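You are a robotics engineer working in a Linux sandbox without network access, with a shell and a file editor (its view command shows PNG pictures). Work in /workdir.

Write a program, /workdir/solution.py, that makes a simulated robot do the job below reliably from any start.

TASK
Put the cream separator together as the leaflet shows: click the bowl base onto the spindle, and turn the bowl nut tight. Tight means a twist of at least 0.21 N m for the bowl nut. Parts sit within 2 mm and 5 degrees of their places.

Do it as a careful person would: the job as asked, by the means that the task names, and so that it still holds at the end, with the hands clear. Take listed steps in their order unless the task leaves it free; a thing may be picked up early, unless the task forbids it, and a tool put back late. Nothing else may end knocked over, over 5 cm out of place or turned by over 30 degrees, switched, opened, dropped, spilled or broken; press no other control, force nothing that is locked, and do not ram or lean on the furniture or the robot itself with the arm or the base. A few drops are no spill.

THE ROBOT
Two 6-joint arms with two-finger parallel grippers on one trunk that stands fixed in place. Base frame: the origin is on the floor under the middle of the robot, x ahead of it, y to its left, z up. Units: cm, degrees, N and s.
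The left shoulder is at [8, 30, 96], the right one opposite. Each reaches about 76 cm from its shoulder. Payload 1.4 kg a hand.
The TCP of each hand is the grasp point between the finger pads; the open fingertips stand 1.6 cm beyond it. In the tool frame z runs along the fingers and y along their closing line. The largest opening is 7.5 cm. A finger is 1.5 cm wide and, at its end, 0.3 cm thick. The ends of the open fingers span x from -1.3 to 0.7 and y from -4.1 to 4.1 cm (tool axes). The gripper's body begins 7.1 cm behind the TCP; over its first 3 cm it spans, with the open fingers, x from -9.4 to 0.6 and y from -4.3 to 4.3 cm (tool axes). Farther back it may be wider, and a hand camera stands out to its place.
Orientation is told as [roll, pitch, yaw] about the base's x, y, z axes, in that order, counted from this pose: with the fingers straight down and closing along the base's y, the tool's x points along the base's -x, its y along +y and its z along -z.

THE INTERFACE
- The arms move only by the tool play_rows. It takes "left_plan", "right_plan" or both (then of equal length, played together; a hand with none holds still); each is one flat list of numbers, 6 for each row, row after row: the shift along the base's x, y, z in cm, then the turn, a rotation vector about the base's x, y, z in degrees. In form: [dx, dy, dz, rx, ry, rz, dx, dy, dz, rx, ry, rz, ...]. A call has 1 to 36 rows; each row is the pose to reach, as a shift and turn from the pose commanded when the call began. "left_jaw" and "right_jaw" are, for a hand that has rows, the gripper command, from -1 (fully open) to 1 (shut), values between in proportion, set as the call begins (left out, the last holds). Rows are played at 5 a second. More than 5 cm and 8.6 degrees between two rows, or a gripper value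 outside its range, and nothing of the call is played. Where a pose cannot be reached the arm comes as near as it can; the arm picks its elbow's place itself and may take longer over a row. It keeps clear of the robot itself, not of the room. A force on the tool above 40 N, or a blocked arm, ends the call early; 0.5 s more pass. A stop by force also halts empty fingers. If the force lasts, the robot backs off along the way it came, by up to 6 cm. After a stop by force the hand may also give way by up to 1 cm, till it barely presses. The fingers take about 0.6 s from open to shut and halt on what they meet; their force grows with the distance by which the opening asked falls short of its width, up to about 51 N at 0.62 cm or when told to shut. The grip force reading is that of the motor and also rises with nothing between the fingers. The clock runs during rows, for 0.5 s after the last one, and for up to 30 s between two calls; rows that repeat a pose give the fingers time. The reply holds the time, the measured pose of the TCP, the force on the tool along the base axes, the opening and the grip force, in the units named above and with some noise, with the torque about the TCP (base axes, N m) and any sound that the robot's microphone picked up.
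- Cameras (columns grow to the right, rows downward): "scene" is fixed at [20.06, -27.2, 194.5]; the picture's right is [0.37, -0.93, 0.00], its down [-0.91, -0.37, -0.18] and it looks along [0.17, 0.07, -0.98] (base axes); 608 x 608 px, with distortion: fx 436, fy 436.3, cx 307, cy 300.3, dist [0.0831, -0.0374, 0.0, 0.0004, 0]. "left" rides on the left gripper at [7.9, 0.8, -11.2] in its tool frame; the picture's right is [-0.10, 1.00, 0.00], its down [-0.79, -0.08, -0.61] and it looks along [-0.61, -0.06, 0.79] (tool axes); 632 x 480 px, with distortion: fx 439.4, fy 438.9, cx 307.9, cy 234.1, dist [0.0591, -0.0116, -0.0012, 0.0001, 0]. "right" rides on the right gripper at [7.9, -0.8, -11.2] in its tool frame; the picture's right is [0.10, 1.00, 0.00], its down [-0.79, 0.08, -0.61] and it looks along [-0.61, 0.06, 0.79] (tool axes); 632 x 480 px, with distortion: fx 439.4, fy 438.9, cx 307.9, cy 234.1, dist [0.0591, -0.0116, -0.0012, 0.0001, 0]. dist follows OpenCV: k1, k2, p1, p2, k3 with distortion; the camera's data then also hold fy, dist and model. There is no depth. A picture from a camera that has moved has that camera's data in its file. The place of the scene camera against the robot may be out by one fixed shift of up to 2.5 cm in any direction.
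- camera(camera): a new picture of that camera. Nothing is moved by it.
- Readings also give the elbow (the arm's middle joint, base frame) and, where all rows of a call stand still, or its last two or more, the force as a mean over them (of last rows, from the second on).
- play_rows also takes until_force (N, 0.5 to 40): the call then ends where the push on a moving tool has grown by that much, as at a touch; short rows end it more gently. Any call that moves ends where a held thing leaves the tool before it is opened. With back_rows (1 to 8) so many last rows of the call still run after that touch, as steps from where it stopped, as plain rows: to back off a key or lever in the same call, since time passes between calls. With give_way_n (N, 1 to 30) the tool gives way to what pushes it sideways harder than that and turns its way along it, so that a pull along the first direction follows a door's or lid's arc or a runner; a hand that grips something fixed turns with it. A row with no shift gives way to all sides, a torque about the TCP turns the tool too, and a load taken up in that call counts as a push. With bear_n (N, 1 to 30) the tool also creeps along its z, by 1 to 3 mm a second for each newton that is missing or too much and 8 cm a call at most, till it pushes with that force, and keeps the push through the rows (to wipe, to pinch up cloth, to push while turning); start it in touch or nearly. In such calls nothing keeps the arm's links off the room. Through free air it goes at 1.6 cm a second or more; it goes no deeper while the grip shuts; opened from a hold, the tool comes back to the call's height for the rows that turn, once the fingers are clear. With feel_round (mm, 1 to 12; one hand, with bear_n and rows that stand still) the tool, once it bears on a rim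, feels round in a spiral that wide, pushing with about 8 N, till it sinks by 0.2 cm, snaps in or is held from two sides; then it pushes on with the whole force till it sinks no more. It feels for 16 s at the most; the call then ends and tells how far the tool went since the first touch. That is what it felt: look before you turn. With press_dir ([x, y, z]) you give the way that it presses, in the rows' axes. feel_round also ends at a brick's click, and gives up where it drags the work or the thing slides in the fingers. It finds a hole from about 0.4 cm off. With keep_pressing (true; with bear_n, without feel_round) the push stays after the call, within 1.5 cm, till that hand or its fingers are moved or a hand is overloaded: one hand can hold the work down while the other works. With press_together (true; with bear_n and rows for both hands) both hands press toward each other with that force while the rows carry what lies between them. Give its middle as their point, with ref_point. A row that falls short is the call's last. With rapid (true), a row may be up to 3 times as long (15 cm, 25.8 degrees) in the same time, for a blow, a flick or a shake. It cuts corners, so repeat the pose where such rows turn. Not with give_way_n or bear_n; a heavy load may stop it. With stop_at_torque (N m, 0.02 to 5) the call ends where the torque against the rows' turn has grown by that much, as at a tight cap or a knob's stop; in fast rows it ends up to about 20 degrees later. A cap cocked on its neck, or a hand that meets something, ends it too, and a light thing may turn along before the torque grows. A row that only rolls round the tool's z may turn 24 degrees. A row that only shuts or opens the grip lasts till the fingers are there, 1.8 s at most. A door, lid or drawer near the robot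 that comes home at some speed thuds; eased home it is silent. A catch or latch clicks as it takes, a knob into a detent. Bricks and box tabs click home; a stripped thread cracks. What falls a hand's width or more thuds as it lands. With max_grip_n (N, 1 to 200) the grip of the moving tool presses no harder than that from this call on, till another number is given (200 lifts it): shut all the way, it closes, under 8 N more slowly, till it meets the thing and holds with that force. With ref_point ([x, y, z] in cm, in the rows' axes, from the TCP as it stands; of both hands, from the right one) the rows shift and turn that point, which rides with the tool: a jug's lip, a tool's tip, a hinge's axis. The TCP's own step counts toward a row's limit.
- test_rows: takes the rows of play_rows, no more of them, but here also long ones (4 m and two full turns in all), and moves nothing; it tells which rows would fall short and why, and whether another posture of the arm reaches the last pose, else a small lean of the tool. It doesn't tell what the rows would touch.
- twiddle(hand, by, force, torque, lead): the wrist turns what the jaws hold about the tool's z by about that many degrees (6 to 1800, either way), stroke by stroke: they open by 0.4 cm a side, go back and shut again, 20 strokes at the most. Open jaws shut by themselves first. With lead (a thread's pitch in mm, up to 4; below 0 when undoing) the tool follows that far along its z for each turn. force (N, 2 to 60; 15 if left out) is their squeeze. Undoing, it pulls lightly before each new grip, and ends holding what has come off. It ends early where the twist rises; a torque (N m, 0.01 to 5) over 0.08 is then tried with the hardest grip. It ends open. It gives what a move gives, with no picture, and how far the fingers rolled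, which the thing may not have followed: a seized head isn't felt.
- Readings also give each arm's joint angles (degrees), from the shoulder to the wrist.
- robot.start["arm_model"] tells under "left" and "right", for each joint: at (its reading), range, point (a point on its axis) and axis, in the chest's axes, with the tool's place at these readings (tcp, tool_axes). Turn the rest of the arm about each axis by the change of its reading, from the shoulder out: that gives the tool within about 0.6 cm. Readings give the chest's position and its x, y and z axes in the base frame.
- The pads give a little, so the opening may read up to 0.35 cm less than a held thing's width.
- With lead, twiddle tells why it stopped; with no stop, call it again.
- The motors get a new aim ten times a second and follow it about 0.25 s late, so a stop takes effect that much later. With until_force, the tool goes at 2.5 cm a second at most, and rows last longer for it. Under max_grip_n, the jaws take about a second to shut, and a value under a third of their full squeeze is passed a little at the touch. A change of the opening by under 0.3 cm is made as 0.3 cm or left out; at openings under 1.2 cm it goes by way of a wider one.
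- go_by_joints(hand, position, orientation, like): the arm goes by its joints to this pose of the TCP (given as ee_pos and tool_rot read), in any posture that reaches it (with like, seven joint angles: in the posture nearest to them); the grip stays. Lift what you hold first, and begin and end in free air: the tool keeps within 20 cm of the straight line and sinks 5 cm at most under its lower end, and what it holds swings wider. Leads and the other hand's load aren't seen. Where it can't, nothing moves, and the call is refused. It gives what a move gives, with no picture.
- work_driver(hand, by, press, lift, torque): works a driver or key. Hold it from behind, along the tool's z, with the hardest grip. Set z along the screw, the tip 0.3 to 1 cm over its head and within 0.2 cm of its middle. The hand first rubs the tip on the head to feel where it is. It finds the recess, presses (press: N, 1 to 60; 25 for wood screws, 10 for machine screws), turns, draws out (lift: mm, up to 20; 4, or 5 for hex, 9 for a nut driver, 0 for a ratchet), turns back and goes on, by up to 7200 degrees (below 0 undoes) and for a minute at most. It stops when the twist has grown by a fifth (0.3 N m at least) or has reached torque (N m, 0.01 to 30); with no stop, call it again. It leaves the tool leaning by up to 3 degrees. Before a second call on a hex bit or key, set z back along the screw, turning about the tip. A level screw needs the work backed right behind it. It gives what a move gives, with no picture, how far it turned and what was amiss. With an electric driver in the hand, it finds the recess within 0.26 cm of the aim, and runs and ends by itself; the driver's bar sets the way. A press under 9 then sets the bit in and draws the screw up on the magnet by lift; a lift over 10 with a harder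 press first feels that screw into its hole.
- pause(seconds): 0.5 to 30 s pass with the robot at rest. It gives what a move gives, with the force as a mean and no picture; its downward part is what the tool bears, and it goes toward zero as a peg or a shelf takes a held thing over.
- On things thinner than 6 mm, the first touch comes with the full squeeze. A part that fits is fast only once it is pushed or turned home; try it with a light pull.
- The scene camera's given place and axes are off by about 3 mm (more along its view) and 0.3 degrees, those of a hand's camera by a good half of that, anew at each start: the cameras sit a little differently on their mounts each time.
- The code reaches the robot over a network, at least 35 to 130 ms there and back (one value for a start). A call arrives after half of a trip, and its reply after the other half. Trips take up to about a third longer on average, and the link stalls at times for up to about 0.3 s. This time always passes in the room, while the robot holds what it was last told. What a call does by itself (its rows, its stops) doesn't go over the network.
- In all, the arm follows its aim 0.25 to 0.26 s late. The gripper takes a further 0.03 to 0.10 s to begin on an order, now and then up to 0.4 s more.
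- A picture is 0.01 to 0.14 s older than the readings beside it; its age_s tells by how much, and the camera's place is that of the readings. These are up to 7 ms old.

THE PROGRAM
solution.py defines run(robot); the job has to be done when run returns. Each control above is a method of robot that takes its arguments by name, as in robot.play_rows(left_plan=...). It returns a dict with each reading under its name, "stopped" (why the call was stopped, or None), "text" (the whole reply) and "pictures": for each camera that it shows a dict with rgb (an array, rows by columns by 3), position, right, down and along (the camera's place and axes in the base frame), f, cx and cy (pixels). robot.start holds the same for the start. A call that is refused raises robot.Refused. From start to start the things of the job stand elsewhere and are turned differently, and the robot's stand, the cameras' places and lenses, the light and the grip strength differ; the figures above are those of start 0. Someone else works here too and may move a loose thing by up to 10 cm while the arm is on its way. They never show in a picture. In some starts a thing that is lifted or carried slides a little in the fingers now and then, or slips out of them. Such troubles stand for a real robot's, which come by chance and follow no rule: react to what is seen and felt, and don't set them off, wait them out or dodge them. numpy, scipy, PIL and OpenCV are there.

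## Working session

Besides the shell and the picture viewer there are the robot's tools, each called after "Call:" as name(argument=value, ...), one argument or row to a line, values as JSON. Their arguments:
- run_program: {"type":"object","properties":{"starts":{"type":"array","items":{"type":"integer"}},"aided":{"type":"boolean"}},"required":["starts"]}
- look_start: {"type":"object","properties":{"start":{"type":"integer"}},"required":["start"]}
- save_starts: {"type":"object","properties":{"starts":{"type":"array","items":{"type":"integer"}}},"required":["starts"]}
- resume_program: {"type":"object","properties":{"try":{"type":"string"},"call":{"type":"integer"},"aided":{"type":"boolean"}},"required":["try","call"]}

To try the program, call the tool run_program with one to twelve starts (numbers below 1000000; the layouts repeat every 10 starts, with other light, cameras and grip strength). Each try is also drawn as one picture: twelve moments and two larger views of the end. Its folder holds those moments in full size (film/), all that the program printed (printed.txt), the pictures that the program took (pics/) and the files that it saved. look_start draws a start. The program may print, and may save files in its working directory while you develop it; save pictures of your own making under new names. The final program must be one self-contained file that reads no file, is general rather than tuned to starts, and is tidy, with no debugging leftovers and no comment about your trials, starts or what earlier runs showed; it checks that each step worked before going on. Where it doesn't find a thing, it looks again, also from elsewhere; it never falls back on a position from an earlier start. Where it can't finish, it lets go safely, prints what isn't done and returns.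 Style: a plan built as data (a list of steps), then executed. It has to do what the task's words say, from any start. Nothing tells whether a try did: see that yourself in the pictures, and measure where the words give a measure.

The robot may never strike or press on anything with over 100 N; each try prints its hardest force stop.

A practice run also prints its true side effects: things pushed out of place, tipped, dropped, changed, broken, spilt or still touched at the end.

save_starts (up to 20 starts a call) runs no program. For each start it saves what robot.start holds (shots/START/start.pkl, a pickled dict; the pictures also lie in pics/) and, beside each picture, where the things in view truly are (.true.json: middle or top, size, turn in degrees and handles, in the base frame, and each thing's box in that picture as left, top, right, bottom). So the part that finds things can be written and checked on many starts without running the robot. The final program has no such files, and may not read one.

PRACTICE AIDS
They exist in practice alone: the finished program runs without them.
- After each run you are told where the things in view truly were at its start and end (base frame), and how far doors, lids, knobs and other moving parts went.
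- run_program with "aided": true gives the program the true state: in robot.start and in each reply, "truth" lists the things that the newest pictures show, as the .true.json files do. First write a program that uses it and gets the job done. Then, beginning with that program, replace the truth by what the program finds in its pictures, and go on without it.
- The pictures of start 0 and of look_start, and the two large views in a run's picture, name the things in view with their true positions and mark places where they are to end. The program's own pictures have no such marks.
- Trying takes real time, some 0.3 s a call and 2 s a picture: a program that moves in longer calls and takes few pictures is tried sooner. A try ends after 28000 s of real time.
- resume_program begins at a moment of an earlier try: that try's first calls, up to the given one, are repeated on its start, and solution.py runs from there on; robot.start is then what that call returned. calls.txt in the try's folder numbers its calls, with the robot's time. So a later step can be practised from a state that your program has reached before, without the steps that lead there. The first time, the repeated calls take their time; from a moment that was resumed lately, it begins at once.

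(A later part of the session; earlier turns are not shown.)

```bash
cd /workdir && cat src/e_world.py; cat t_fall.py
```

```text
# ---------------------------------------------------------------- what is known of the table

STANDING = np.diag(np.square([.4, .4, .01, .05, .05, 5]))       # the doubt of a part's pose on its level
SITTING = np.diag(np.square([.15, .15, .4, 4, 4, 4]))           # and just after it was let go
JOLT = np.array([.2, .2, .2, .3, .3, .3])                       # and that of a tool whose joints' play has shifted


class Thing:
    """A part or a stand: where the belief has it, and whether it stands there."""
    lie = LEVEL                     # its pose, counted from its place and yaw
    tint = 0.0                      # the share of it that showed its colour on its seat

    def __init__(self, belief, kind):
        self.belief, self.kind, self.shape = belief, kind, SHAPES[kind]
        self.cells = belief.add(np.zeros(4), np.zeros((4, 4)))
        self.standing, self.fitted, self.seen, self.stand = False, False, False, None
        self.miss = np.zeros(6)     # its shift and turn from its seat, as last measured
        self.failures = []          # the arm and the pitch of each grip that has failed on it

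    @property
    def place(self):
        return self.belief.mean[self.cells[:3]]

    @property
    def yaw(self):
        return self.belief.mean[self.cells[3]]

    @property
    def pose(self):
        return upright(self.place, self.yaw) @ self.lie

    @property
    def fallen(self):
        return tilt_of(self.lie) > 45

    def put(self, place, yaw, spread, like=None, lie=LEVEL):
        self.belief.set(self.cells, np.append(place, yaw), spread, like and like.cells)
        self.standing, self.lie = True, lie


class SceneCamera:
    def __init__(self, robot, belief):
        self.robot, self.belief = robot, belief
        self.given = Picture(robot.start["pictures"]["scene"]).pose
        self.cells = belief.add(np.zeros(6), np.diag(np.square([1.3, 1.3, 1.3, .25, .25, .25])))

    def camera_pose(self):
        return nudged(self.given, self.belief.mean[self.cells])

    def camera_rates(self):
        turns = np.radians(np.cross(self.camera_pose()[:3, 3], np.eye(3)))
        return np.block([[np.eye(3), np.zeros((3, 3))], [turns, np.eye(3)]])

    def snap(self):
        picture = Picture(self.robot.camera(camera="scene")["pictures"]["scene"])
        picture.pose = self.camera_pose()
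        return picture


class World:
    """The things on the table, and the cameras that tell where they are."""

    def __init__(self, robot):
        self.belief = Belief()
        self.arms = [Arm(robot, side, self.belief) for side in HANDS]
        self.scene = SceneCamera(robot, self.belief)
        self.things = []
        self.front = None       # the least x at which parts stood

    @property
    def drive(self):
        return next(thing for thing in self.things if thing.kind == "drive unit")

    def add(self, kind):
        self.things.append(Thing(self.belief, kind))
        return self.things[-1]

    def standing(self, kind=None):
        return [thing for thing in self.things if thing.standing and kind in (None, thing.kind)]

    def bodies(self, *but):
        """The shapes and poses of everything that stands or is held."""
        held = [(arm.load.shape, arm.pose() @ arm.hold) for arm in self.arms if arm.load and arm.load not in but]
        return held + [(thing.shape, thing.pose) for thing in self.standing() if thing not in but]

    def rates(self, camera, camera_rates, thing, pivot):
        """How each cell of the belief shifts and turns a thing, about a pivot, before a camera."""
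        rates = np.zeros((6, len(self.belief.mean)))
        rates[[0, 1, 2, 5], thing.cells] = 1
        shifts, turns = camera_rates[:, :3], camera_rates[:, 3:]
        rates[:, camera.cells] = -np.c_[shifts + np.radians(np.cross(turns, pivot)), turns].T
        return rates

    def outlines(self, picture, things):
        outlines = {}
        for thing in things:
            middle = within(picture.pose, thing.place + UP * thing.shape.height / 2)
            if middle[2] > 3 and (np.abs(middle[:2]) < 0.8 * middle[2] + thing.shape.span).all():
                outlines[thing] = picture.outline(thing.shape, thing.pose, self.bodies(thing))
        return {thing: outline for thing, outline in outlines.items() if len(outline) > 20}

    def line_up(self, picture, camera, things):
        """Moves the belief to where the things roughly show, by the largest group of matches that agree."""
        belief, camera_rates, sightings = self.belief, camera.camera_rates(), []
        for thing in things:
            middle = thing.place + UP * thing.shape.height / 2
            slopes = (picture.project(middle + 0.01 * np.eye(3)) - picture.project(middle)).T * 100
            rates = slopes @ self.rates(camera, camera_rates, thing, middle)[:3]
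            doubt = math.sqrt(np.trace(rates @ belief.cov @ rates.T))
            if doubt > 2.5 and thing.shape.radius:
                shifts, scores = picture.match([(thing.shape, thing.pose)], min(2.5 * doubt + 4, 110), self.bodies(thing))
                if scores.max() > SURE:
                    sightings.append((scores.max(), rates, shifts[scores.argmax()], 1.5 * picture.shrink_at(middle)))
        sightings.sort(key=lambda sighting: -sighting[0])
        groups = [(0, 0)]
        for seed in range(min(len(sightings), 5)):
            change, cov, worth = np.zeros(len(belief.mean)), belief.cov, 0
            for score, rates, shift, noise in [sightings[seed], *sightings[:seed], *sightings[seed + 1:]]:
                firmness = np.linalg.inv(rates @ cov @ rates.T + noise ** 2 * np.eye(2))
                miss = shift - rates @ change
                if miss @ firmness @ miss < 14:
                    gain = cov @ rates.T @ firmness
                    change, cov, worth = change + gain @ miss, cov - gain @ rates @ cov, worth + score
            groups.append((worth, change))
        belief.mean = belief.mean + max(groups, key=lambda group: group[0])[1]

    def study(self, picture, camera, trust=1.0, rough=True):
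        """Updates the belief by a picture.

        Returns, for each thing in view, the share of its outline on edges, and the share of all outlines.
        """
        belief, prior = self.belief, self.belief.mean.copy()
        picture.pose = camera.camera_pose()
        outlines = self.outlines(picture, self.standing())
        if rough:
            self.line_up(picture, camera, sorted(outlines, key=lambda thing: -len(outlines[thing]))[:10])
        for reach in (6, 4, 3, 2, 2):
            picture.pose, camera_rates = camera.camera_pose(), camera.camera_rates()
            if reach in (6, 3):
                outlines = self.outlines(picture, self.standing())
            info, draw, shares = np.zeros(belief.cov.shape), np.zeros(len(prior)), {}
            for thing, outline in outlines.items():
                own_info, own_draw, shares[thing] = picture.pull(placed(outline, thing.pose), reach, thing.place)
                if reach > 2 or shares[thing] > 0.3:
                    rates = self.rates(camera, camera_rates, thing, thing.place)
                    info, draw = info + trust * rates.T @ own_info @ rates, draw + trust * rates.T @ own_draw
            cov = np.linalg.solve(np.eye(len(prior)) + belief.cov @ info, belief.cov)
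            belief.mean = prior + cov @ (draw + info @ (belief.mean - prior))
        belief.cov = (cov + cov.T) / 2
        return shares, np.average(list(shares.values()), weights=[len(o) for o in outlines.values()]) if shares else 0

    def look(self, arm):
        """Takes and studies a hand's picture. Returns it with the shares of the things' outlines that it bears out."""
        belief = self.belief
        for thing in self.standing():
            belief.blur(thing.cells, [.004, .004, .002, .02])
        picture = arm.snap()
        before = arm.pose()  # DEV
        prior = belief.copy()
        shares, fit = self.study(picture, arm)
        if fit < 0.55 and shares:
            first, (belief.mean, belief.cov) = belief.copy(), map(np.copy, prior)
            belief.blur(arm.cells[42:48], JOLT)
            other_shares, other_fit = self.study(picture, arm)
            log("  again", fit, other_fit)  # DEV
            if other_fit > fit + 0.08:
                shares, fit = other_shares, other_fit
            else:
                belief.mean, belief.cov = first
        if fit < 0.36:
            log("  picture not matched", dev_shares(shares))  # DEV
            (belief.mean, belief.cov), shares = prior, dict.fromkeys(shares, 0)
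        picture.pose = arm.camera_pose()
        for thing in shares:
            if shares[thing] < 0.55 and thing.shape.radius and not thing.fitted and thing.kind not in ("drive unit", "peg"):
                self.follow(picture, thing, shares)
            thing.seen |= shares[thing] > 0.45
        dev_picture(self, picture); log("  look", arm.side, "jump", step_between(before, arm.pose()), dev_shares(shares))  # DEV
        return picture, shares

    def square_drive(self, overview, pictures):
        """Tells the drive unit's yaw: roughly by its crank in the scene picture, then by its foot in the others."""
        drive, overview.pose = self.drive, self.scene.camera_pose()
        yaws = facing(overview, drive.shape, drive.place) + np.linspace(-8, 8, 65)
        sharp = sum(sharpness(picture, drive.shape.blocks[0], drive.place, yaws, self.bodies()) for picture in pictures)
        self.belief.set(drive.cells[3:], yaws[sharp.argmax()] if sharp.any() else yaws.mean(), 0.1)
        log("  drive yaw", yaws.mean(), drive.yaw)  # DEV

    def jog(self, stand):
        """Allows for a stand having been pushed a little, along with those on its board and what waits on them."""
        group = [thing for thing in self.standing() if (thing.stand or thing).kind == stand.kind]
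        middle = np.mean([thing.place for thing in group], 0)
        ways = np.zeros((len(self.belief.mean), 3))
        for thing in group:
            x, y, _ = np.radians(thing.place - middle)
            ways[thing.cells] = np.array([[1, 0, -y], [0, 1, x], [0, 0, 0], [0, 0, 1]]) * [.15, .15, .8]
        self.belief.cov += ways @ ways.T

    def follow(self, picture, thing, shares):
        """Looks for a loose thing that shows badly: close to where it was, and for a part then farther round."""
        others = self.bodies(thing)
        if len(picture.outline(thing.shape, thing.pose, others)) < 80:
            return
        pose, share = picture.measure(thing.shape, thing.pose, others, thing.place, STANDING)
        if share > max(0.55, shares[thing] + 0.15):
            step = step_between(upright(thing.place, thing.yaw), pose @ np.linalg.inv(thing.lie))
            log("  nudged", thing.kind, step, shares[thing], share)  # DEV
            for moved in filter(None, (thing, thing.stand)):
                self.belief.mean[moved.cells] += [*step[:2], 0, step[5] * (moved is thing and thing.kind in PARTS)]
                self.belief.blur(moved.cells, [.15, .15, .01, 1.5])
            shares[thing] = share
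        elif share < 0.4 and thing.kind in PARTS:
            self.spot(picture, thing, thing.place, shares)

    def taken(self, part, shares):
        """The kinds and places of the other parts, but for those that the shares cast doubt on."""
        return [(other.kind, other.place) for other in self.standing()
                if other is not part and other.kind in PARTS and shares.get(other, 1) > 0.35]

    def spot(self, picture, part, centre, shares):
        """Searches a hand's picture for a part round a place, and enters it where it shows well."""
        fits = [(None, 0)]
        for level in levels_of(part.kind):
            hits = search(picture, part.kind, level, centre[:2] - 13, centre[:2] + 13)
            for _, place in open_hits(part.shape.radius, hits, self.taken(part, shares))[:2]:
                guess = upright(place, facing(picture, part.shape, place) if part.shape.blocks else 0)
                others = self.bodies(part, part.stand) + group_at(part.kind, place)[1:]
                if len(picture.outline(part.shape, guess, others)) > 50:
                    fits.append(picture.measure(part.shape, guess, others, place, STANDING))
        pose, share = max(fits, key=lambda fit: fit[1])
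        log("  spot", part.kind, part.place, pose is not None and pose[:3, 3], share)  # DEV
        if share > 0.58 or share > 0.42 and length(pose[:3, 3] - part.place) < 1:
            self.enter(picture, part, pose[:3, 3], 0.4)
            shares[part] = share

    def spot_fallen(self, picture, part, centre, shares):
        """Searches a hand's picture for a part on its side round a place, and enters it where it shows well."""
        hits, lie = search_fallen(picture, part.kind, centre[:2] - 7, centre[:2] + 7), FALLEN.get(part.kind)
        fits = [picture.measure(part.shape, upright(place, yaw + turn) @ lie, self.bodies(part), place, STANDING)
                for _, place, yaw in open_hits(0, hits, self.taken(part, shares))[:3] for turn in (0, -8, 8)]
        pose, share = max(fits, key=lambda fit: fit[1], default=(None, 0))
        log("  spot fallen", part.kind, [(round(h[0], 2), h[1], h[2]) for h in hits[:3]], share)  # DEV
        if share > 0.5:
            pose, part.stand = pose @ np.linalg.inv(lie), None
            part.put(pose[:3, 3], bearing(pose[:, 0]), [.4, .4, .03, 4], lie=lie)

    def enter(self, picture, part, place, spread):
        """Takes a part, and the stand that it waits on, into the belief where a picture shows it."""
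        part.put(place, facing(picture, part.shape, place) if part.shape.blocks else 0, [spread, spread, .03, 4])
        kind, height = STANDS.get(part.kind, (None, 0))
        if kind and place[2] > TABLE + height / 2:
            foot = place - UP * height
            known = [stand for stand in self.standing(kind) if length(stand.place - foot) < 3]
            part.stand = known[0] if known else part.stand or self.add(kind)
            part.stand.put(foot, 0 if SHAPES[kind].radius else facing(picture, SHAPES[kind], foot), [.06, .06, .03, 4], part)
        else:
            part.stand = None

    def lift_for(self, part, place):
        """How far a part at a place has to rise to be well above all that lies under or within it."""
        return max(other.place[2] + other.shape.height + 1 - place[2] if length((other.place - place)[:2])
                   < max(part.shape.radius, other.shape.radius) else 0 for other in self.standing() if other is not part)

from t_load import *
import time
main.log=print
run,kind,after=sys.argv[1],sys.argv[2],int(sys.argv[3])
d=glob.glob(f'runs/{run}*')[0]
st=[s for s in sorted(glob.glob(d+'/state/*.pkl')) if int(s[-8:-4])<=after][-1]
job=DevUnpickler(open(st,'rb')).load()['job']; w=job.world; part=[t for t in w.things if t.kind==kind][0]; part.standing=False
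for n,name,kw,r in tape(run):
    if n>after and name=='camera' and kw['camera']=='scene':
        pic=Picture(r['pictures']['scene']); pic.pose=w.scene.camera_pose(); t=time.time()
        H=open_hits(0,search_fallen(pic,kind,*WORK_AREA),w.taken(part,{})); print(n,round(time.time()-t),[(round(h[0],2),h[1],h[2]) for h in H[:6]]); break
c=H[0][1]; ims=[]
for num,pic,things,tool,opening,load,hold,_ in pics(run):
    if num<int(sys.argv[4]) or len(ims)>=5: continue
    px=pic.project(c+UP*2)
    if pic.depth(c)>10 and pic.shows(px[None])[0] and length(pic.eye-c)<42:
        part.standing=False; t=time.time(); w.spot_fallen(pic,part,c,{}); print(num,part.standing,part.place,part.yaw,round(time.time()-t),round(length(pic.eye-c)))
        ims.append(draw(pic,part.shape,part.pose,str(num)))
        if part.standing: pickle.dump((part.place,part.yaw),open('v/fall.pkl','wb'))
if ims: sheet(ims)
```

```bash
cd /workdir && cat src/b_shapes.py; cat t_load.py; cat devrun.py; cat devpre.py
```

```text
# ---------------------------------------------------------------- the parts' shapes

@dataclass
class Block:
    """A box on a turned body, by its extents in the body's frame. Only a sharp one's edges are looked for."""
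    x: tuple
    y: tuple
    z: tuple
    colour: str
    sharp: bool = True

    def __post_init__(self):
        self.low, self.high = np.array([self.x, self.y, self.z], float).T

    def corners(self, height):
        return np.array([[self.x[i], self.y[j], height] for i, j in ((0, 0), (1, 0), (1, 1), (0, 1))])

    def edges(self):
        """The ends of each edge and the direction that it is seen from."""
        foot, top = map(self.corners, self.z)
        for i in range(4 if self.sharp else 0):
            yield top[i - 1], top[i], UP
            side = np.cross(foot[i] - foot[i - 1], UP)
            yield foot[i - 1], foot[i], side / length(side)

    def clearance(self, points):
        beyond = np.maximum(self.low - points, points - self.high)
        return length(np.maximum(beyond, 0)) + np.minimum(beyond.max(-1), 0)

    def hides(self, points, eye):
        way = eye - points + 1e-9
        ends = np.array([(self.low - points) / way, (self.high - points) / way])
        return np.maximum(ends.min(0).max(-1), 1e-4) < np.minimum(ends.max(0).min(-1), 1)


class Shape:
    """A turned body. Its section is a list of corners (radius, height), counter-clockwise."""

    def __init__(self, colour, section, blocks=()):
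        self.colour, self.blocks = colour, blocks
        self.corners = np.array(section, float).reshape(-1, 2)
        self.sides = np.roll(self.corners, -1, 0) - self.corners
        self.normals = self.sides[:, ::-1] * [1, -1] / length(self.sides)[:, None]
        self.radius, self.height = self.corners.max(0, initial=0)
        self.height = max([self.height] + [block.z[1] for block in blocks])
        self.span = max([self.radius] + [length(block.corners(0)).max() for block in blocks])

    def hides(self, points, eye):
        """Which points the body hides from the eye; all in its own frame."""
        hidden = np.zeros(len(points), bool)
        middle, way = UP * self.height / 2, eye - points
        share = np.clip(((middle - points) * way).sum(1) / (way * way).sum(1), 0, 1)
        near = length(points + share[:, None] * way - middle) < math.hypot(self.span, self.height / 2)
        if near.any():
            hidden[near] = self._crosses(points[near], way[near])
            for block in self.blocks:
                hidden[near] |= block.hides(points[near], eye)
        return hidden

    def _crosses(self, points, way):
        (r, z), (dr, dz) = self.corners.T, self.sides.T
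        flat = np.abs(dz) < 1e-3
        slope = dr / np.where(flat, 1, dz)
        pp, pw, ww = ((a[:, :2] * b[:, :2]).sum(1)[:, None] for a, b in ((points, points), (points, way), (way, way)))
        height, climb = points[:, 2:], way[:, 2:] + 1e-9
        r0, r1 = r + slope * (height - z), slope * climb
        a, b, c = ww - r1 * r1 + 1e-9, pw - r0 * r1, pp - r0 * r0
        root = np.sqrt(np.maximum(b * b - a * c, 0))
        hit = np.zeros(a.shape, bool)
        for t in ((-b - root) / a, (-b + root) / a):
            rise = height + t * climb - z
            hit |= ~flat & (root > 0) & (t > 1e-4) & (t < 1) & (rise * (rise - dz) < 0)
        t = (z - height) / climb
        out = np.sqrt(np.maximum(pp + 2 * t * pw + t * t * ww, 0)) - r
        return (hit | flat & (t > 1e-4) & (t < 1) & (out * (out - dr) < 0)).any(1)

    def outline(self, eye, gap, section=True, blocks=True):
        """Points a gap apart on the edges that the eye sees: place, tangent and the way out of the body."""
        rows = [np.zeros((0, 3, 3))]
        reach, toward = math.hypot(*eye[:2]) + 1e-6, math.atan2(eye[1], eye[0])
        for i, ((r, z), side, normal) in enumerate(zip(self.corners, self.sides, self.normals) if section else ()):
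            if r > 0:
                angles = toward + np.linspace(0, 2 * math.pi, int(np.clip(2 * math.pi * r / gap, 10, 160)), False)
                out = normal + self.normals[i - 1]
                round_about = turned([1, 0], angles + math.pi / 2)
                rows.append(np.stack([turned([r, z], angles), round_about, turned(out / length(out), angles)], 1))
            count = int(length(side) / gap)
            grazing = (r - normal[1] * (eye[2] - z) / max(normal[0], 1e-6)) / reach
            if normal[0] > 0.1 and abs(grazing) < 0.98 and count:
                places = [r, z] + np.outer((np.arange(count) + 0.5) / count, side)
                for angle in toward + np.array([1, -1]) * math.acos(grazing):
                    angles = np.full(count, angle)
                    rows.append(np.stack([turned(v, angles) for v in (places, side / length(side), normal)], 1))
        for block in self.blocks if blocks else ():
            for start, end, out in block.edges():
                count = int(length(end - start) / gap)
                places = start + np.outer((np.arange(count) + 0.5) / max(count, 1), end - start)
                rows.append(np.stack(np.broadcast_arrays(places, (end - start) / length(end - start), out), 1))
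        rows = np.concatenate(rows)
        return rows[~self.hides(rows[:, 0] + 0.04 * rows[:, 2], eye)]

    def surface(self, gap):
        """Points a gap apart all over the turned body, and their normals."""
        rows = [np.zeros((0, 2, 3))]
        for corner, side, normal in zip(self.corners, self.sides, self.normals):
            rings = math.ceil(length(side) / gap)
            for ring in range(rings):
                place = corner + side * (ring + 0.5) / rings
                count = round(2 * math.pi * place[0] * length(side) / rings / gap ** 2)
                angles = 2.4 * len(rows) + np.linspace(0, 2 * math.pi, count, False)
                rows.append(np.stack([turned(place, angles), turned(normal, angles)], 1))
        return np.concatenate(rows)

    def hull(self):
        """Points that stand for the body where it must keep clear of others."""
        angles = np.linspace(0, 2 * math.pi, 16, False)
        tips = [block.corners(z) * [share, 1, 1] for block in self.blocks for z in block.z for share in (1, .8)]
        return np.concatenate([turned(corner, angles) for corner in self.corners] + tips)

    def tipped(self, angle, over=0.0):
        """The body's pose on a level when it is tipped toward x, with a height on its axis over the origin."""
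        axes = spin([0, angle, 0])
        return frame(axes, [-over * axes[0, 2], 0, -(self.hull() @ axes[2]).min()])

    def clearance(self, points):
        """How far points of its own frame are from the body; below 0 inside it."""
        gaps = np.full(points.shape[:-1], np.inf)
        if len(self.corners):
            offsets = np.stack([length(points[..., :2]), points[..., 2]], -1)[..., None, :] - self.corners
            share = np.clip((offsets * self.sides).sum(-1) / (self.sides ** 2).sum(-1), 0, 1)
            gaps = length(offsets - share[..., None] * self.sides).min(-1)
            level = offsets[..., 1] / (self.sides[:, 1] + 1e-9)
            crossings = ((level >= 0) & (level < 1) & (offsets[..., 0] < level * self.sides[:, 0])).sum(-1)
            gaps = np.where(crossings % 2, -gaps, gaps)
        for block in self.blocks:
            gaps = np.minimum(gaps, block.clearance(points))
        return gaps


def turned(section_points, angles):
    """Points or directions (radius, height) of a section, turned about the axis by angles in radians."""
    r, z = np.moveaxis(np.asarray(section_points, float), -1, 0)
    return np.stack(np.broadcast_arrays(r * np.cos(angles), r * np.sin(angles), z), -1)


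def channel(end, half, colour):
    """A spout's channel: two walls and a floor."""
    walls = [Block((5.3, end), sides, (.6, 1.72), colour) for sides in ((-half, .1 - half), (half - .1, half))]
    return walls + [Block((5.3, end), (-half, half), (.61, .7), colour, False)]


SHAPES = {
    "drive unit": Shape("red", [(0, .78), (4.37, .78), (4.37, 7.02), (5.59, 7.02), (5.59, 7.8), (4.57, 7.8),
                                (4.57, 8.16), (4.3, 8.45), (4.2, 8.45), (4.2, 7.8), (.98, 7.8), (.98, 8.15),
                                (.47, 8.15), (.47, 9.3), (.3, 9.53), (0, 9.53)],
                        [Block((-5.37, 5.37), (-6.14, 6.14), (0, .76), "red"),
                         Block((4.4, 8.8), (-.8, .8), (1, 6.5), "steel", False),
                         Block((8.8, 14), (-1, 1), (1, 3), "wood", False)]),
    "bowl base": Shape("steel", [(0, 0), (3.18, 0), (3.18, .74), (2.55, .74), (2.55, 1.65), (.8, 1.65), (.8, 9.5),
                                 (.64, 9.72), (0, 9.72)]),
    "bowl seal": Shape("red", [(2.75, 0), (3.14, 0), (3.14, .39), (2.75, .39)]),
    "milk distributor": Shape("brass", [(.85, 0), (2.48, 0), (2.48, .3), (1.5, 1.39), (1.18, 1.39), (1.18, 5.2),
                                        (1.02, 5.4), (.85, 5.4)]),
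    "cone disc": Shape("steel", [(2.3, 0), (2.48, 0), (2.48, .3), (1.55, 1.33), (1.25, 1.33), (1.25, 1.1)]),
    "top disc": Shape("blue", [(2.3, 0), (2.48, 0), (2.48, .3), (1.54, 1.25), (1.54, 3), (1.24, 3), (1.24, 1.1)]),
    "bowl hood": Shape("steel", [(2.77, 0), (3.13, 0), (3.13, 4.18), (1.99, 5.31), (1.99, 7.2), (.85, 7.2),
                                 (.85, 6.8), (1.66, 6.8), (1.66, 5.2), (2.77, 3.9)]),
    "bowl nut": Shape("brass", [(.83, 0), (1.59, 0), (1.59, 1.24), (.83, 1.24)]),
    "bowl guard": Shape("red", [(4.68, 0), (5.04, 0), (5.04, 5.4), (4.68, 5.4)]),
    "skim spout": Shape("steel", [(4.2, 0), (4.55, 0), (4.55, .47), (5.47, .47), (5.47, 2.43), (5.19, 2.43),
                                  (5.19, .8), (3.85, .8), (2.85, 1.84), (2.49, 1.84), (3.5, .78), (3.5, .47),
                                  (4.2, .47)],
                        channel(10.9, 1.03, "steel")),
    "cream spout": Shape("brass", [(4.75, 0), (5.05, 0), (5.05, .47), (5.47, .47), (5.47, 2.41), (5.2, 2.41),
                                   (5.2, .8), (2.75, .8), (2.55, 1.82), (2.2, 1.82), (2.36, .49), (4.75, .47)],
                         channel(9.6, .72, "brass")),
    "float chamber": Shape("steel", [(0, 0), (5.03, 0), (5.03, .47), (5.5, .47), (5.5, .72), (2.58, 1.39),
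                                     (2.58, 1.65), (3.15, 1.65), (3.15, 4.47), (2.9, 4.47), (2.9, 1.95), (0, 1.95)]),
    "milk float": Shape("white", [(0, 0), (2.59, 0), (2.59, .7), (.7, .92), (.7, 2.04), (0, 2.04)]),
    "milk tank": Shape("steel", [(0, 0), (2.75, 0), (2.75, .59), (3.6, .59), (6.9, 3.4), (6.9, 6.54), (6.48, 6.54),
                                 (6.48, 3.5), (3.4, .94), (1.08, .94), (1.08, 2.48), (.82, 2.48), (.66, 2.28),
                                 (.66, .94), (0, .94)]),
    "tank stopper": Shape("black", [(0, 0), (.58, 0), (.58, 6.53), (1.11, 6.53), (1.11, 7.7), (.9, 7.89), (0, 7.89)]),
    "holder": Shape("wood", [(0, 0), (2.39, 0), (2.39, .67), (1.39, .67), (1.39, 2.93), (.7, 2.93), (.7, .67),
                             (0, .67)]),
    "peg": Shape("wood", [(0, 1.01), (1.49, 1.01), (1.49, 3.03), (1.14, 3.03), (1.14, 3.4), (0, 3.4)],
                 [Block((-4.2, 4.2), (-4.2, 4.2), (0, .9), "wood", False)]),
    "seal stand": Shape("wood", [], [Block((-2.96, 2.96), (-3.76, 3.76), (0, .77), "wood"),
                                     Block((-.68, .68), (-3.78, 3.78), (.77, 1.98), "wood")]),
}

TRUNK = Shape("white", [(0, 0), (16.5, 0), (16.5, 30), (0, 30)])
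PARTS = [kind for kind, shape in SHAPES.items() if shape.colour != "wood"]
# What a part waits on, and how high above the table its foot is then.
STANDS = {"bowl seal": ("seal stand", 2.0), "cone disc": ("peg", 2.1), "top disc": ("peg", 2.1),
          "tank stopper": ("holder", .67)}
# How a part lies when it has fallen over, counted from the point under which it is then gripped.
FALLEN = {kind: SHAPES[kind].tipped(angle, over) for kind, angle, over in (
    ("bowl base", 105.2, 6.5), ("milk distributor", 104.9, 3.8), ("top disc", 109.2, 2.3), ("bowl hood", 90, 2.8),
    ("tank stopper", 85.4, 7.1))}


def levels_of(kind):
    """The heights at which a loose part's foot can be: on its stand, if it has one, and on the table."""
    return [TABLE + STANDS[kind][1], TABLE] if kind in STANDS else [TABLE]


import sys,glob,pickle,re,main
from main import *
from tape import tape
main.log=lambda *a:None
def pics(run):
    d=glob.glob(f'runs/{run}*')[0]; P=[]; f=open(d+'/poses.pkl','rb')
    while True:
        try: P.append(pickle.load(f))
        except EOFError: break
    P={p[0]:p for p in P}
    st=sorted(glob.glob(d+'/state/*.pkl'))[0]; job=DevUnpickler(open(st,'rb')).load()['job']
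    for n,name,kw,r in tape(run):
        if name=='camera' and n in P and kw['camera']!='scene':
            _,num,pose,_,things,arms=P[n]; arm=[a for a in job.world.arms if a.side==kw['camera']][0]
            _,tool,opening,load,hold=[a for a in arms if a[0]==arm.side][0]
            pic=Picture(r['pictures'][arm.side]); pic.pose=arm.mount
            for finger in carry(arm.fingers, finger_points(opening, FINGER_SECTIONS[:, 0], 2)):
                for pair in zip(finger, finger[1:]): pic.cover(np.vstack(pair), 3)
            pic.cover(carry(arm.fingers, np.array([[FINGER_BACK, y, z] for y in (-7, 7) for z in (-6.0, -9.5)])), 4)
            pic.pose=pose
            yield num,pic,things,tool,opening,load,hold,job
class O: pass
def draw(pic,shape,pose,label):
    im=cv2.resize(np.ascontiguousarray(pic.rgb[...,::-1]),None,fx=2,fy=2,interpolation=cv2.INTER_CUBIC)
    for x,y in pic.project(placed(pic.outline(shape,pose,[]),pose)[:,0])*2+.5: cv2.circle(im,(int(x*8),int(y*8)),8,(255,0,255),-1,cv2.LINE_AA,3)
    c=np.clip(pic.project(carry(pose,UP*.5))*2,[200,150],[1060,810]).astype(int); im=im[c[1]-150:c[1]+150,c[0]-200:c[0]+200].copy()
    cv2.putText(im,label,(3,16),0,.55,(0,255,255),1); return cv2.resize(im,None,fx=.7,fy=.7,interpolation=cv2.INTER_AREA)
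def sheet(ims,cols=5):
    ims+= [ims[0]*0]*(-len(ims)%cols); cv2.imwrite('v/t.jpg',np.vstack([np.hstack(ims[i:i+cols]) for i in range(0,len(ims),cols)]))
if __name__=='__main__':
  ims=[]
  for run in sys.argv[1:]:
    last=None; out=[]
    for num,pic,things,tool,opening,load,hold,job in pics(run):
        if load!='cone disc': last=None; continue
        a=O(); a.load=O(); a.load.kind=load; a.load.shape=SHAPES[load]; a.pose=lambda:tool; a.hold=hold if last is None else last; a.opening=opening
        j=O(); j.world=O(); j.world.bodies=lambda *x:[(SHAPES[k],p) for k,p,_ in things]
        rec=[]; main.log=lambda *x:rec.append(x); h0=a.hold
        try: Job.see_load(j,a,pic)
        except Trouble: pass
        last=a.hold
        if rec:
            s=rec[0][1]; mv=rec[0][3]; R=(tool@last)[:3,2]; roll=np.degrees(np.arcsin(R@tool[:3,1]))
            out.append('%d:%.0f/r%.0f%s'%(num,s*100,roll,'/J%.0f'%mv[4] if abs(mv[4])>4 else ''))
            if s<.66 or abs(mv[4])>8 or abs(roll)>6: ims.append(draw(pic,SHAPES[load],tool@last,run[-2:]+' '+out[-1]))
    print(run,' '.join(out))
  sheet(ims[:25])
class DevRobot:
    def __init__(self, robot):
        self.r, self.start, self.Refused = robot, robot.start, robot.Refused
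        self.tape = open("tape.pkl", "wb")
    def __getattr__(self, name):
        def call(**kw):
            DEV["calls"] += 1
            r = getattr(self.r, name)(**kw)
            DEV["t"] = r.get("time_s", DEV["t"])
            if r.get("truth"): DEV["truth"] = {t["name"]: t for t in r["truth"]}
            if r.get("stopped"): log("   STOPPED", r["stopped"])
            heard = [l for l in r["text"].splitlines() if any(w in l.lower() for w in ("sound", "heard", "click", "thud", "crack"))]
            if heard: log("   HEARD", heard)
            pickle.dump((DEV["calls"], name, kw, r), self.tape); self.tape.flush()
            return r
        return call
def run(robot):
    resumed = robot.start.get("time_s", 0) > 1
    robot = DEV["robot"] = DevRobot(robot); t = time.time()
    cfg = {}; exec(open("/workdir/cfg.py").read(), globals(), cfg)
    globals().update(cfg.get("SET", {}))
    try:
        first = 0
        if resumed:
            s = dev_load(*cfg["RESUME"]); job, first = s["job"], s["step"]
            if "resume" in cfg:
                first = cfg["resume"](robot, job, s)
        else:
            job = Job(robot); job.survey()
        for i in [i for i in cfg.get("STEPS", range(20)) if i >= first]:
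            DEV["step"] = i; dev_state(job); job.fit(PLAN[i])
        job.park(*job.world.arms); dev_state(job); print("all done")
    except Exception:
        log(traceback.format_exc()); print(traceback.format_exc()[-200:])
    print("real", round(time.time() - t), "cpu", round(time.process_time()), "calls", DEV["calls"], "pics", DEV["n"])

# ---------------------------------------------------------------- DEV
import pickle, time, os, traceback
np.set_printoptions(precision=2, suppress=True, linewidth=220)
DEV = {"n": 0, "file": None, "pics": True, "t": 0, "calls": 0, "dir": "."}
def log(*a):
    if DEV["file"] is None:
        DEV["file"] = open(DEV["dir"] + "/log.txt", "w")
    print("%d|p%d" % (DEV["calls"], DEV["n"]), *[round(float(x), 2) if isinstance(x, (float, np.floating)) else x for x in a], file=DEV["file"], flush=True)
def dev_shares(shares):
    return " ".join("%s%d" % (t.kind.split()[0 if "spout" in t.kind or "top" == t.kind[:3] else -1][:4], s * 100) for t, s in shares.items())
def dev_picture(world, picture, extra=()):
    DEV["n"] += 1
    with open(DEV["dir"] + "/poses.pkl", "ab") as f:
        pickle.dump((DEV["calls"], DEV["n"], picture.pose, picture.free[::2, ::2].tobytes() if 0 else None, [(t.kind, t.pose, t.fitted) for t in world.standing()],
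                     [(a.side, a.pose(), a.opening, a.load and a.load.kind, a.hold) for a in world.arms]), f)
    if not DEV["pics"]:
        return
    im = cv2.resize(np.ascontiguousarray(picture.rgb[..., ::-1]), None, fx=2, fy=2, interpolation=cv2.INTER_CUBIC)
    def dots(points, colour):
        for x, y in picture.project(points) * 2 + .5:
            cv2.circle(im, (int(x * 8), int(y * 8)), 6, colour, -1, cv2.LINE_AA, 3)
    for thing, outline in world.outlines(picture, world.standing()).items():
        dots(placed(outline, thing.pose)[:, 0], (0, 255, 0))
    held = [(a.load.shape, a.pose() @ a.hold) for a in world.arms if a.load]
    for shape, pose in held + list(extra):
        dots(placed(picture.outline(shape, pose, []), pose)[:, 0], (255, 0, 255))
    os.makedirs(DEV["dir"] + "/dev", exist_ok=True)
    cv2.imwrite(DEV["dir"] + "/dev/%03d.jpg" % DEV["n"], im, [cv2.IMWRITE_JPEG_QUALITY, 80])
class DevPickler(pickle.Pickler):
    def persistent_id(self, o):
        if o is DEV.get("robot"): return "robot"
        if isinstance(o, type) and globals().get(o.__name__) is o: return "class:" + o.__name__
        if isinstance(o, Shape): return "shape:" + [k for k, v in SHAPES.items() if v is o][0]
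class DevUnpickler(pickle.Unpickler):
    def persistent_load(self, p):
        return DEV.get("robot") if p == "robot" else globals()[p[6:]] if p[:6] == "class:" else SHAPES[p[6:]]
def dev_state(job, **more):
    os.makedirs(DEV["dir"] + "/state", exist_ok=True)
    with open(DEV["dir"] + "/state/%04d.pkl" % DEV["calls"], "wb") as f:
        DevPickler(f, 2).dump(dict(job=job, n=DEV["n"], step=DEV.get("step"), **more))
    log("   state", DEV["calls"])
def dev_load(run, call):
    import glob
    s = DevUnpickler(open(glob.glob("/workdir/runs/%s*/state/%04d.pkl" % (run, call))[0], "rb")).load()
    DEV["calls"], DEV["n"], DEV["step"] = call, s["n"], s["step"]
    for a in s["job"].world.arms: a.__dict__.pop("strain", None)
    return s
def dev_truth(world, part, pose):
    T = DEV.get("truth") or {}
    out = []
    below = [(t.kind, t.pose) for t in world.standing() if t.fitted and t is not part and t.kind in ("bowl guard", "skim spout", "cream spout", "float chamber", "milk float", "milk tank")]
    for kind, p in [(part.kind, pose)] + below[-6:]:
        e = carry(p, UP * SHAPES[kind].height / 2) - np.append(world.drive.place[:2], 0)
        name = kind.split()[0 if "spout" in kind else -1]
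        if kind in T and kind != "cone disc":
            t = T[kind]; c = np.array(t["centre"], float); yaw = float(t["yaw"])
            c[:2] -= {"skim spout": 2.715, "cream spout": 2.065}.get(kind, 0) * np.array([math.cos(math.radians(yaw)), math.sin(math.radians(yaw))])
            out.append("%s est %s true %s t%s%s" % (name, np.round(e, 2), np.round(c, 2), t["tilt"], " yaw %.1f/%.1f" % (bearing(p[:, 0]) - world.drive.yaw, yaw) if "spout" in kind else ""))
        else:
            out.append("%s est %s" % (name, np.round(e, 2)))
    if T: log("   TRUTH", " | ".join(out))
```

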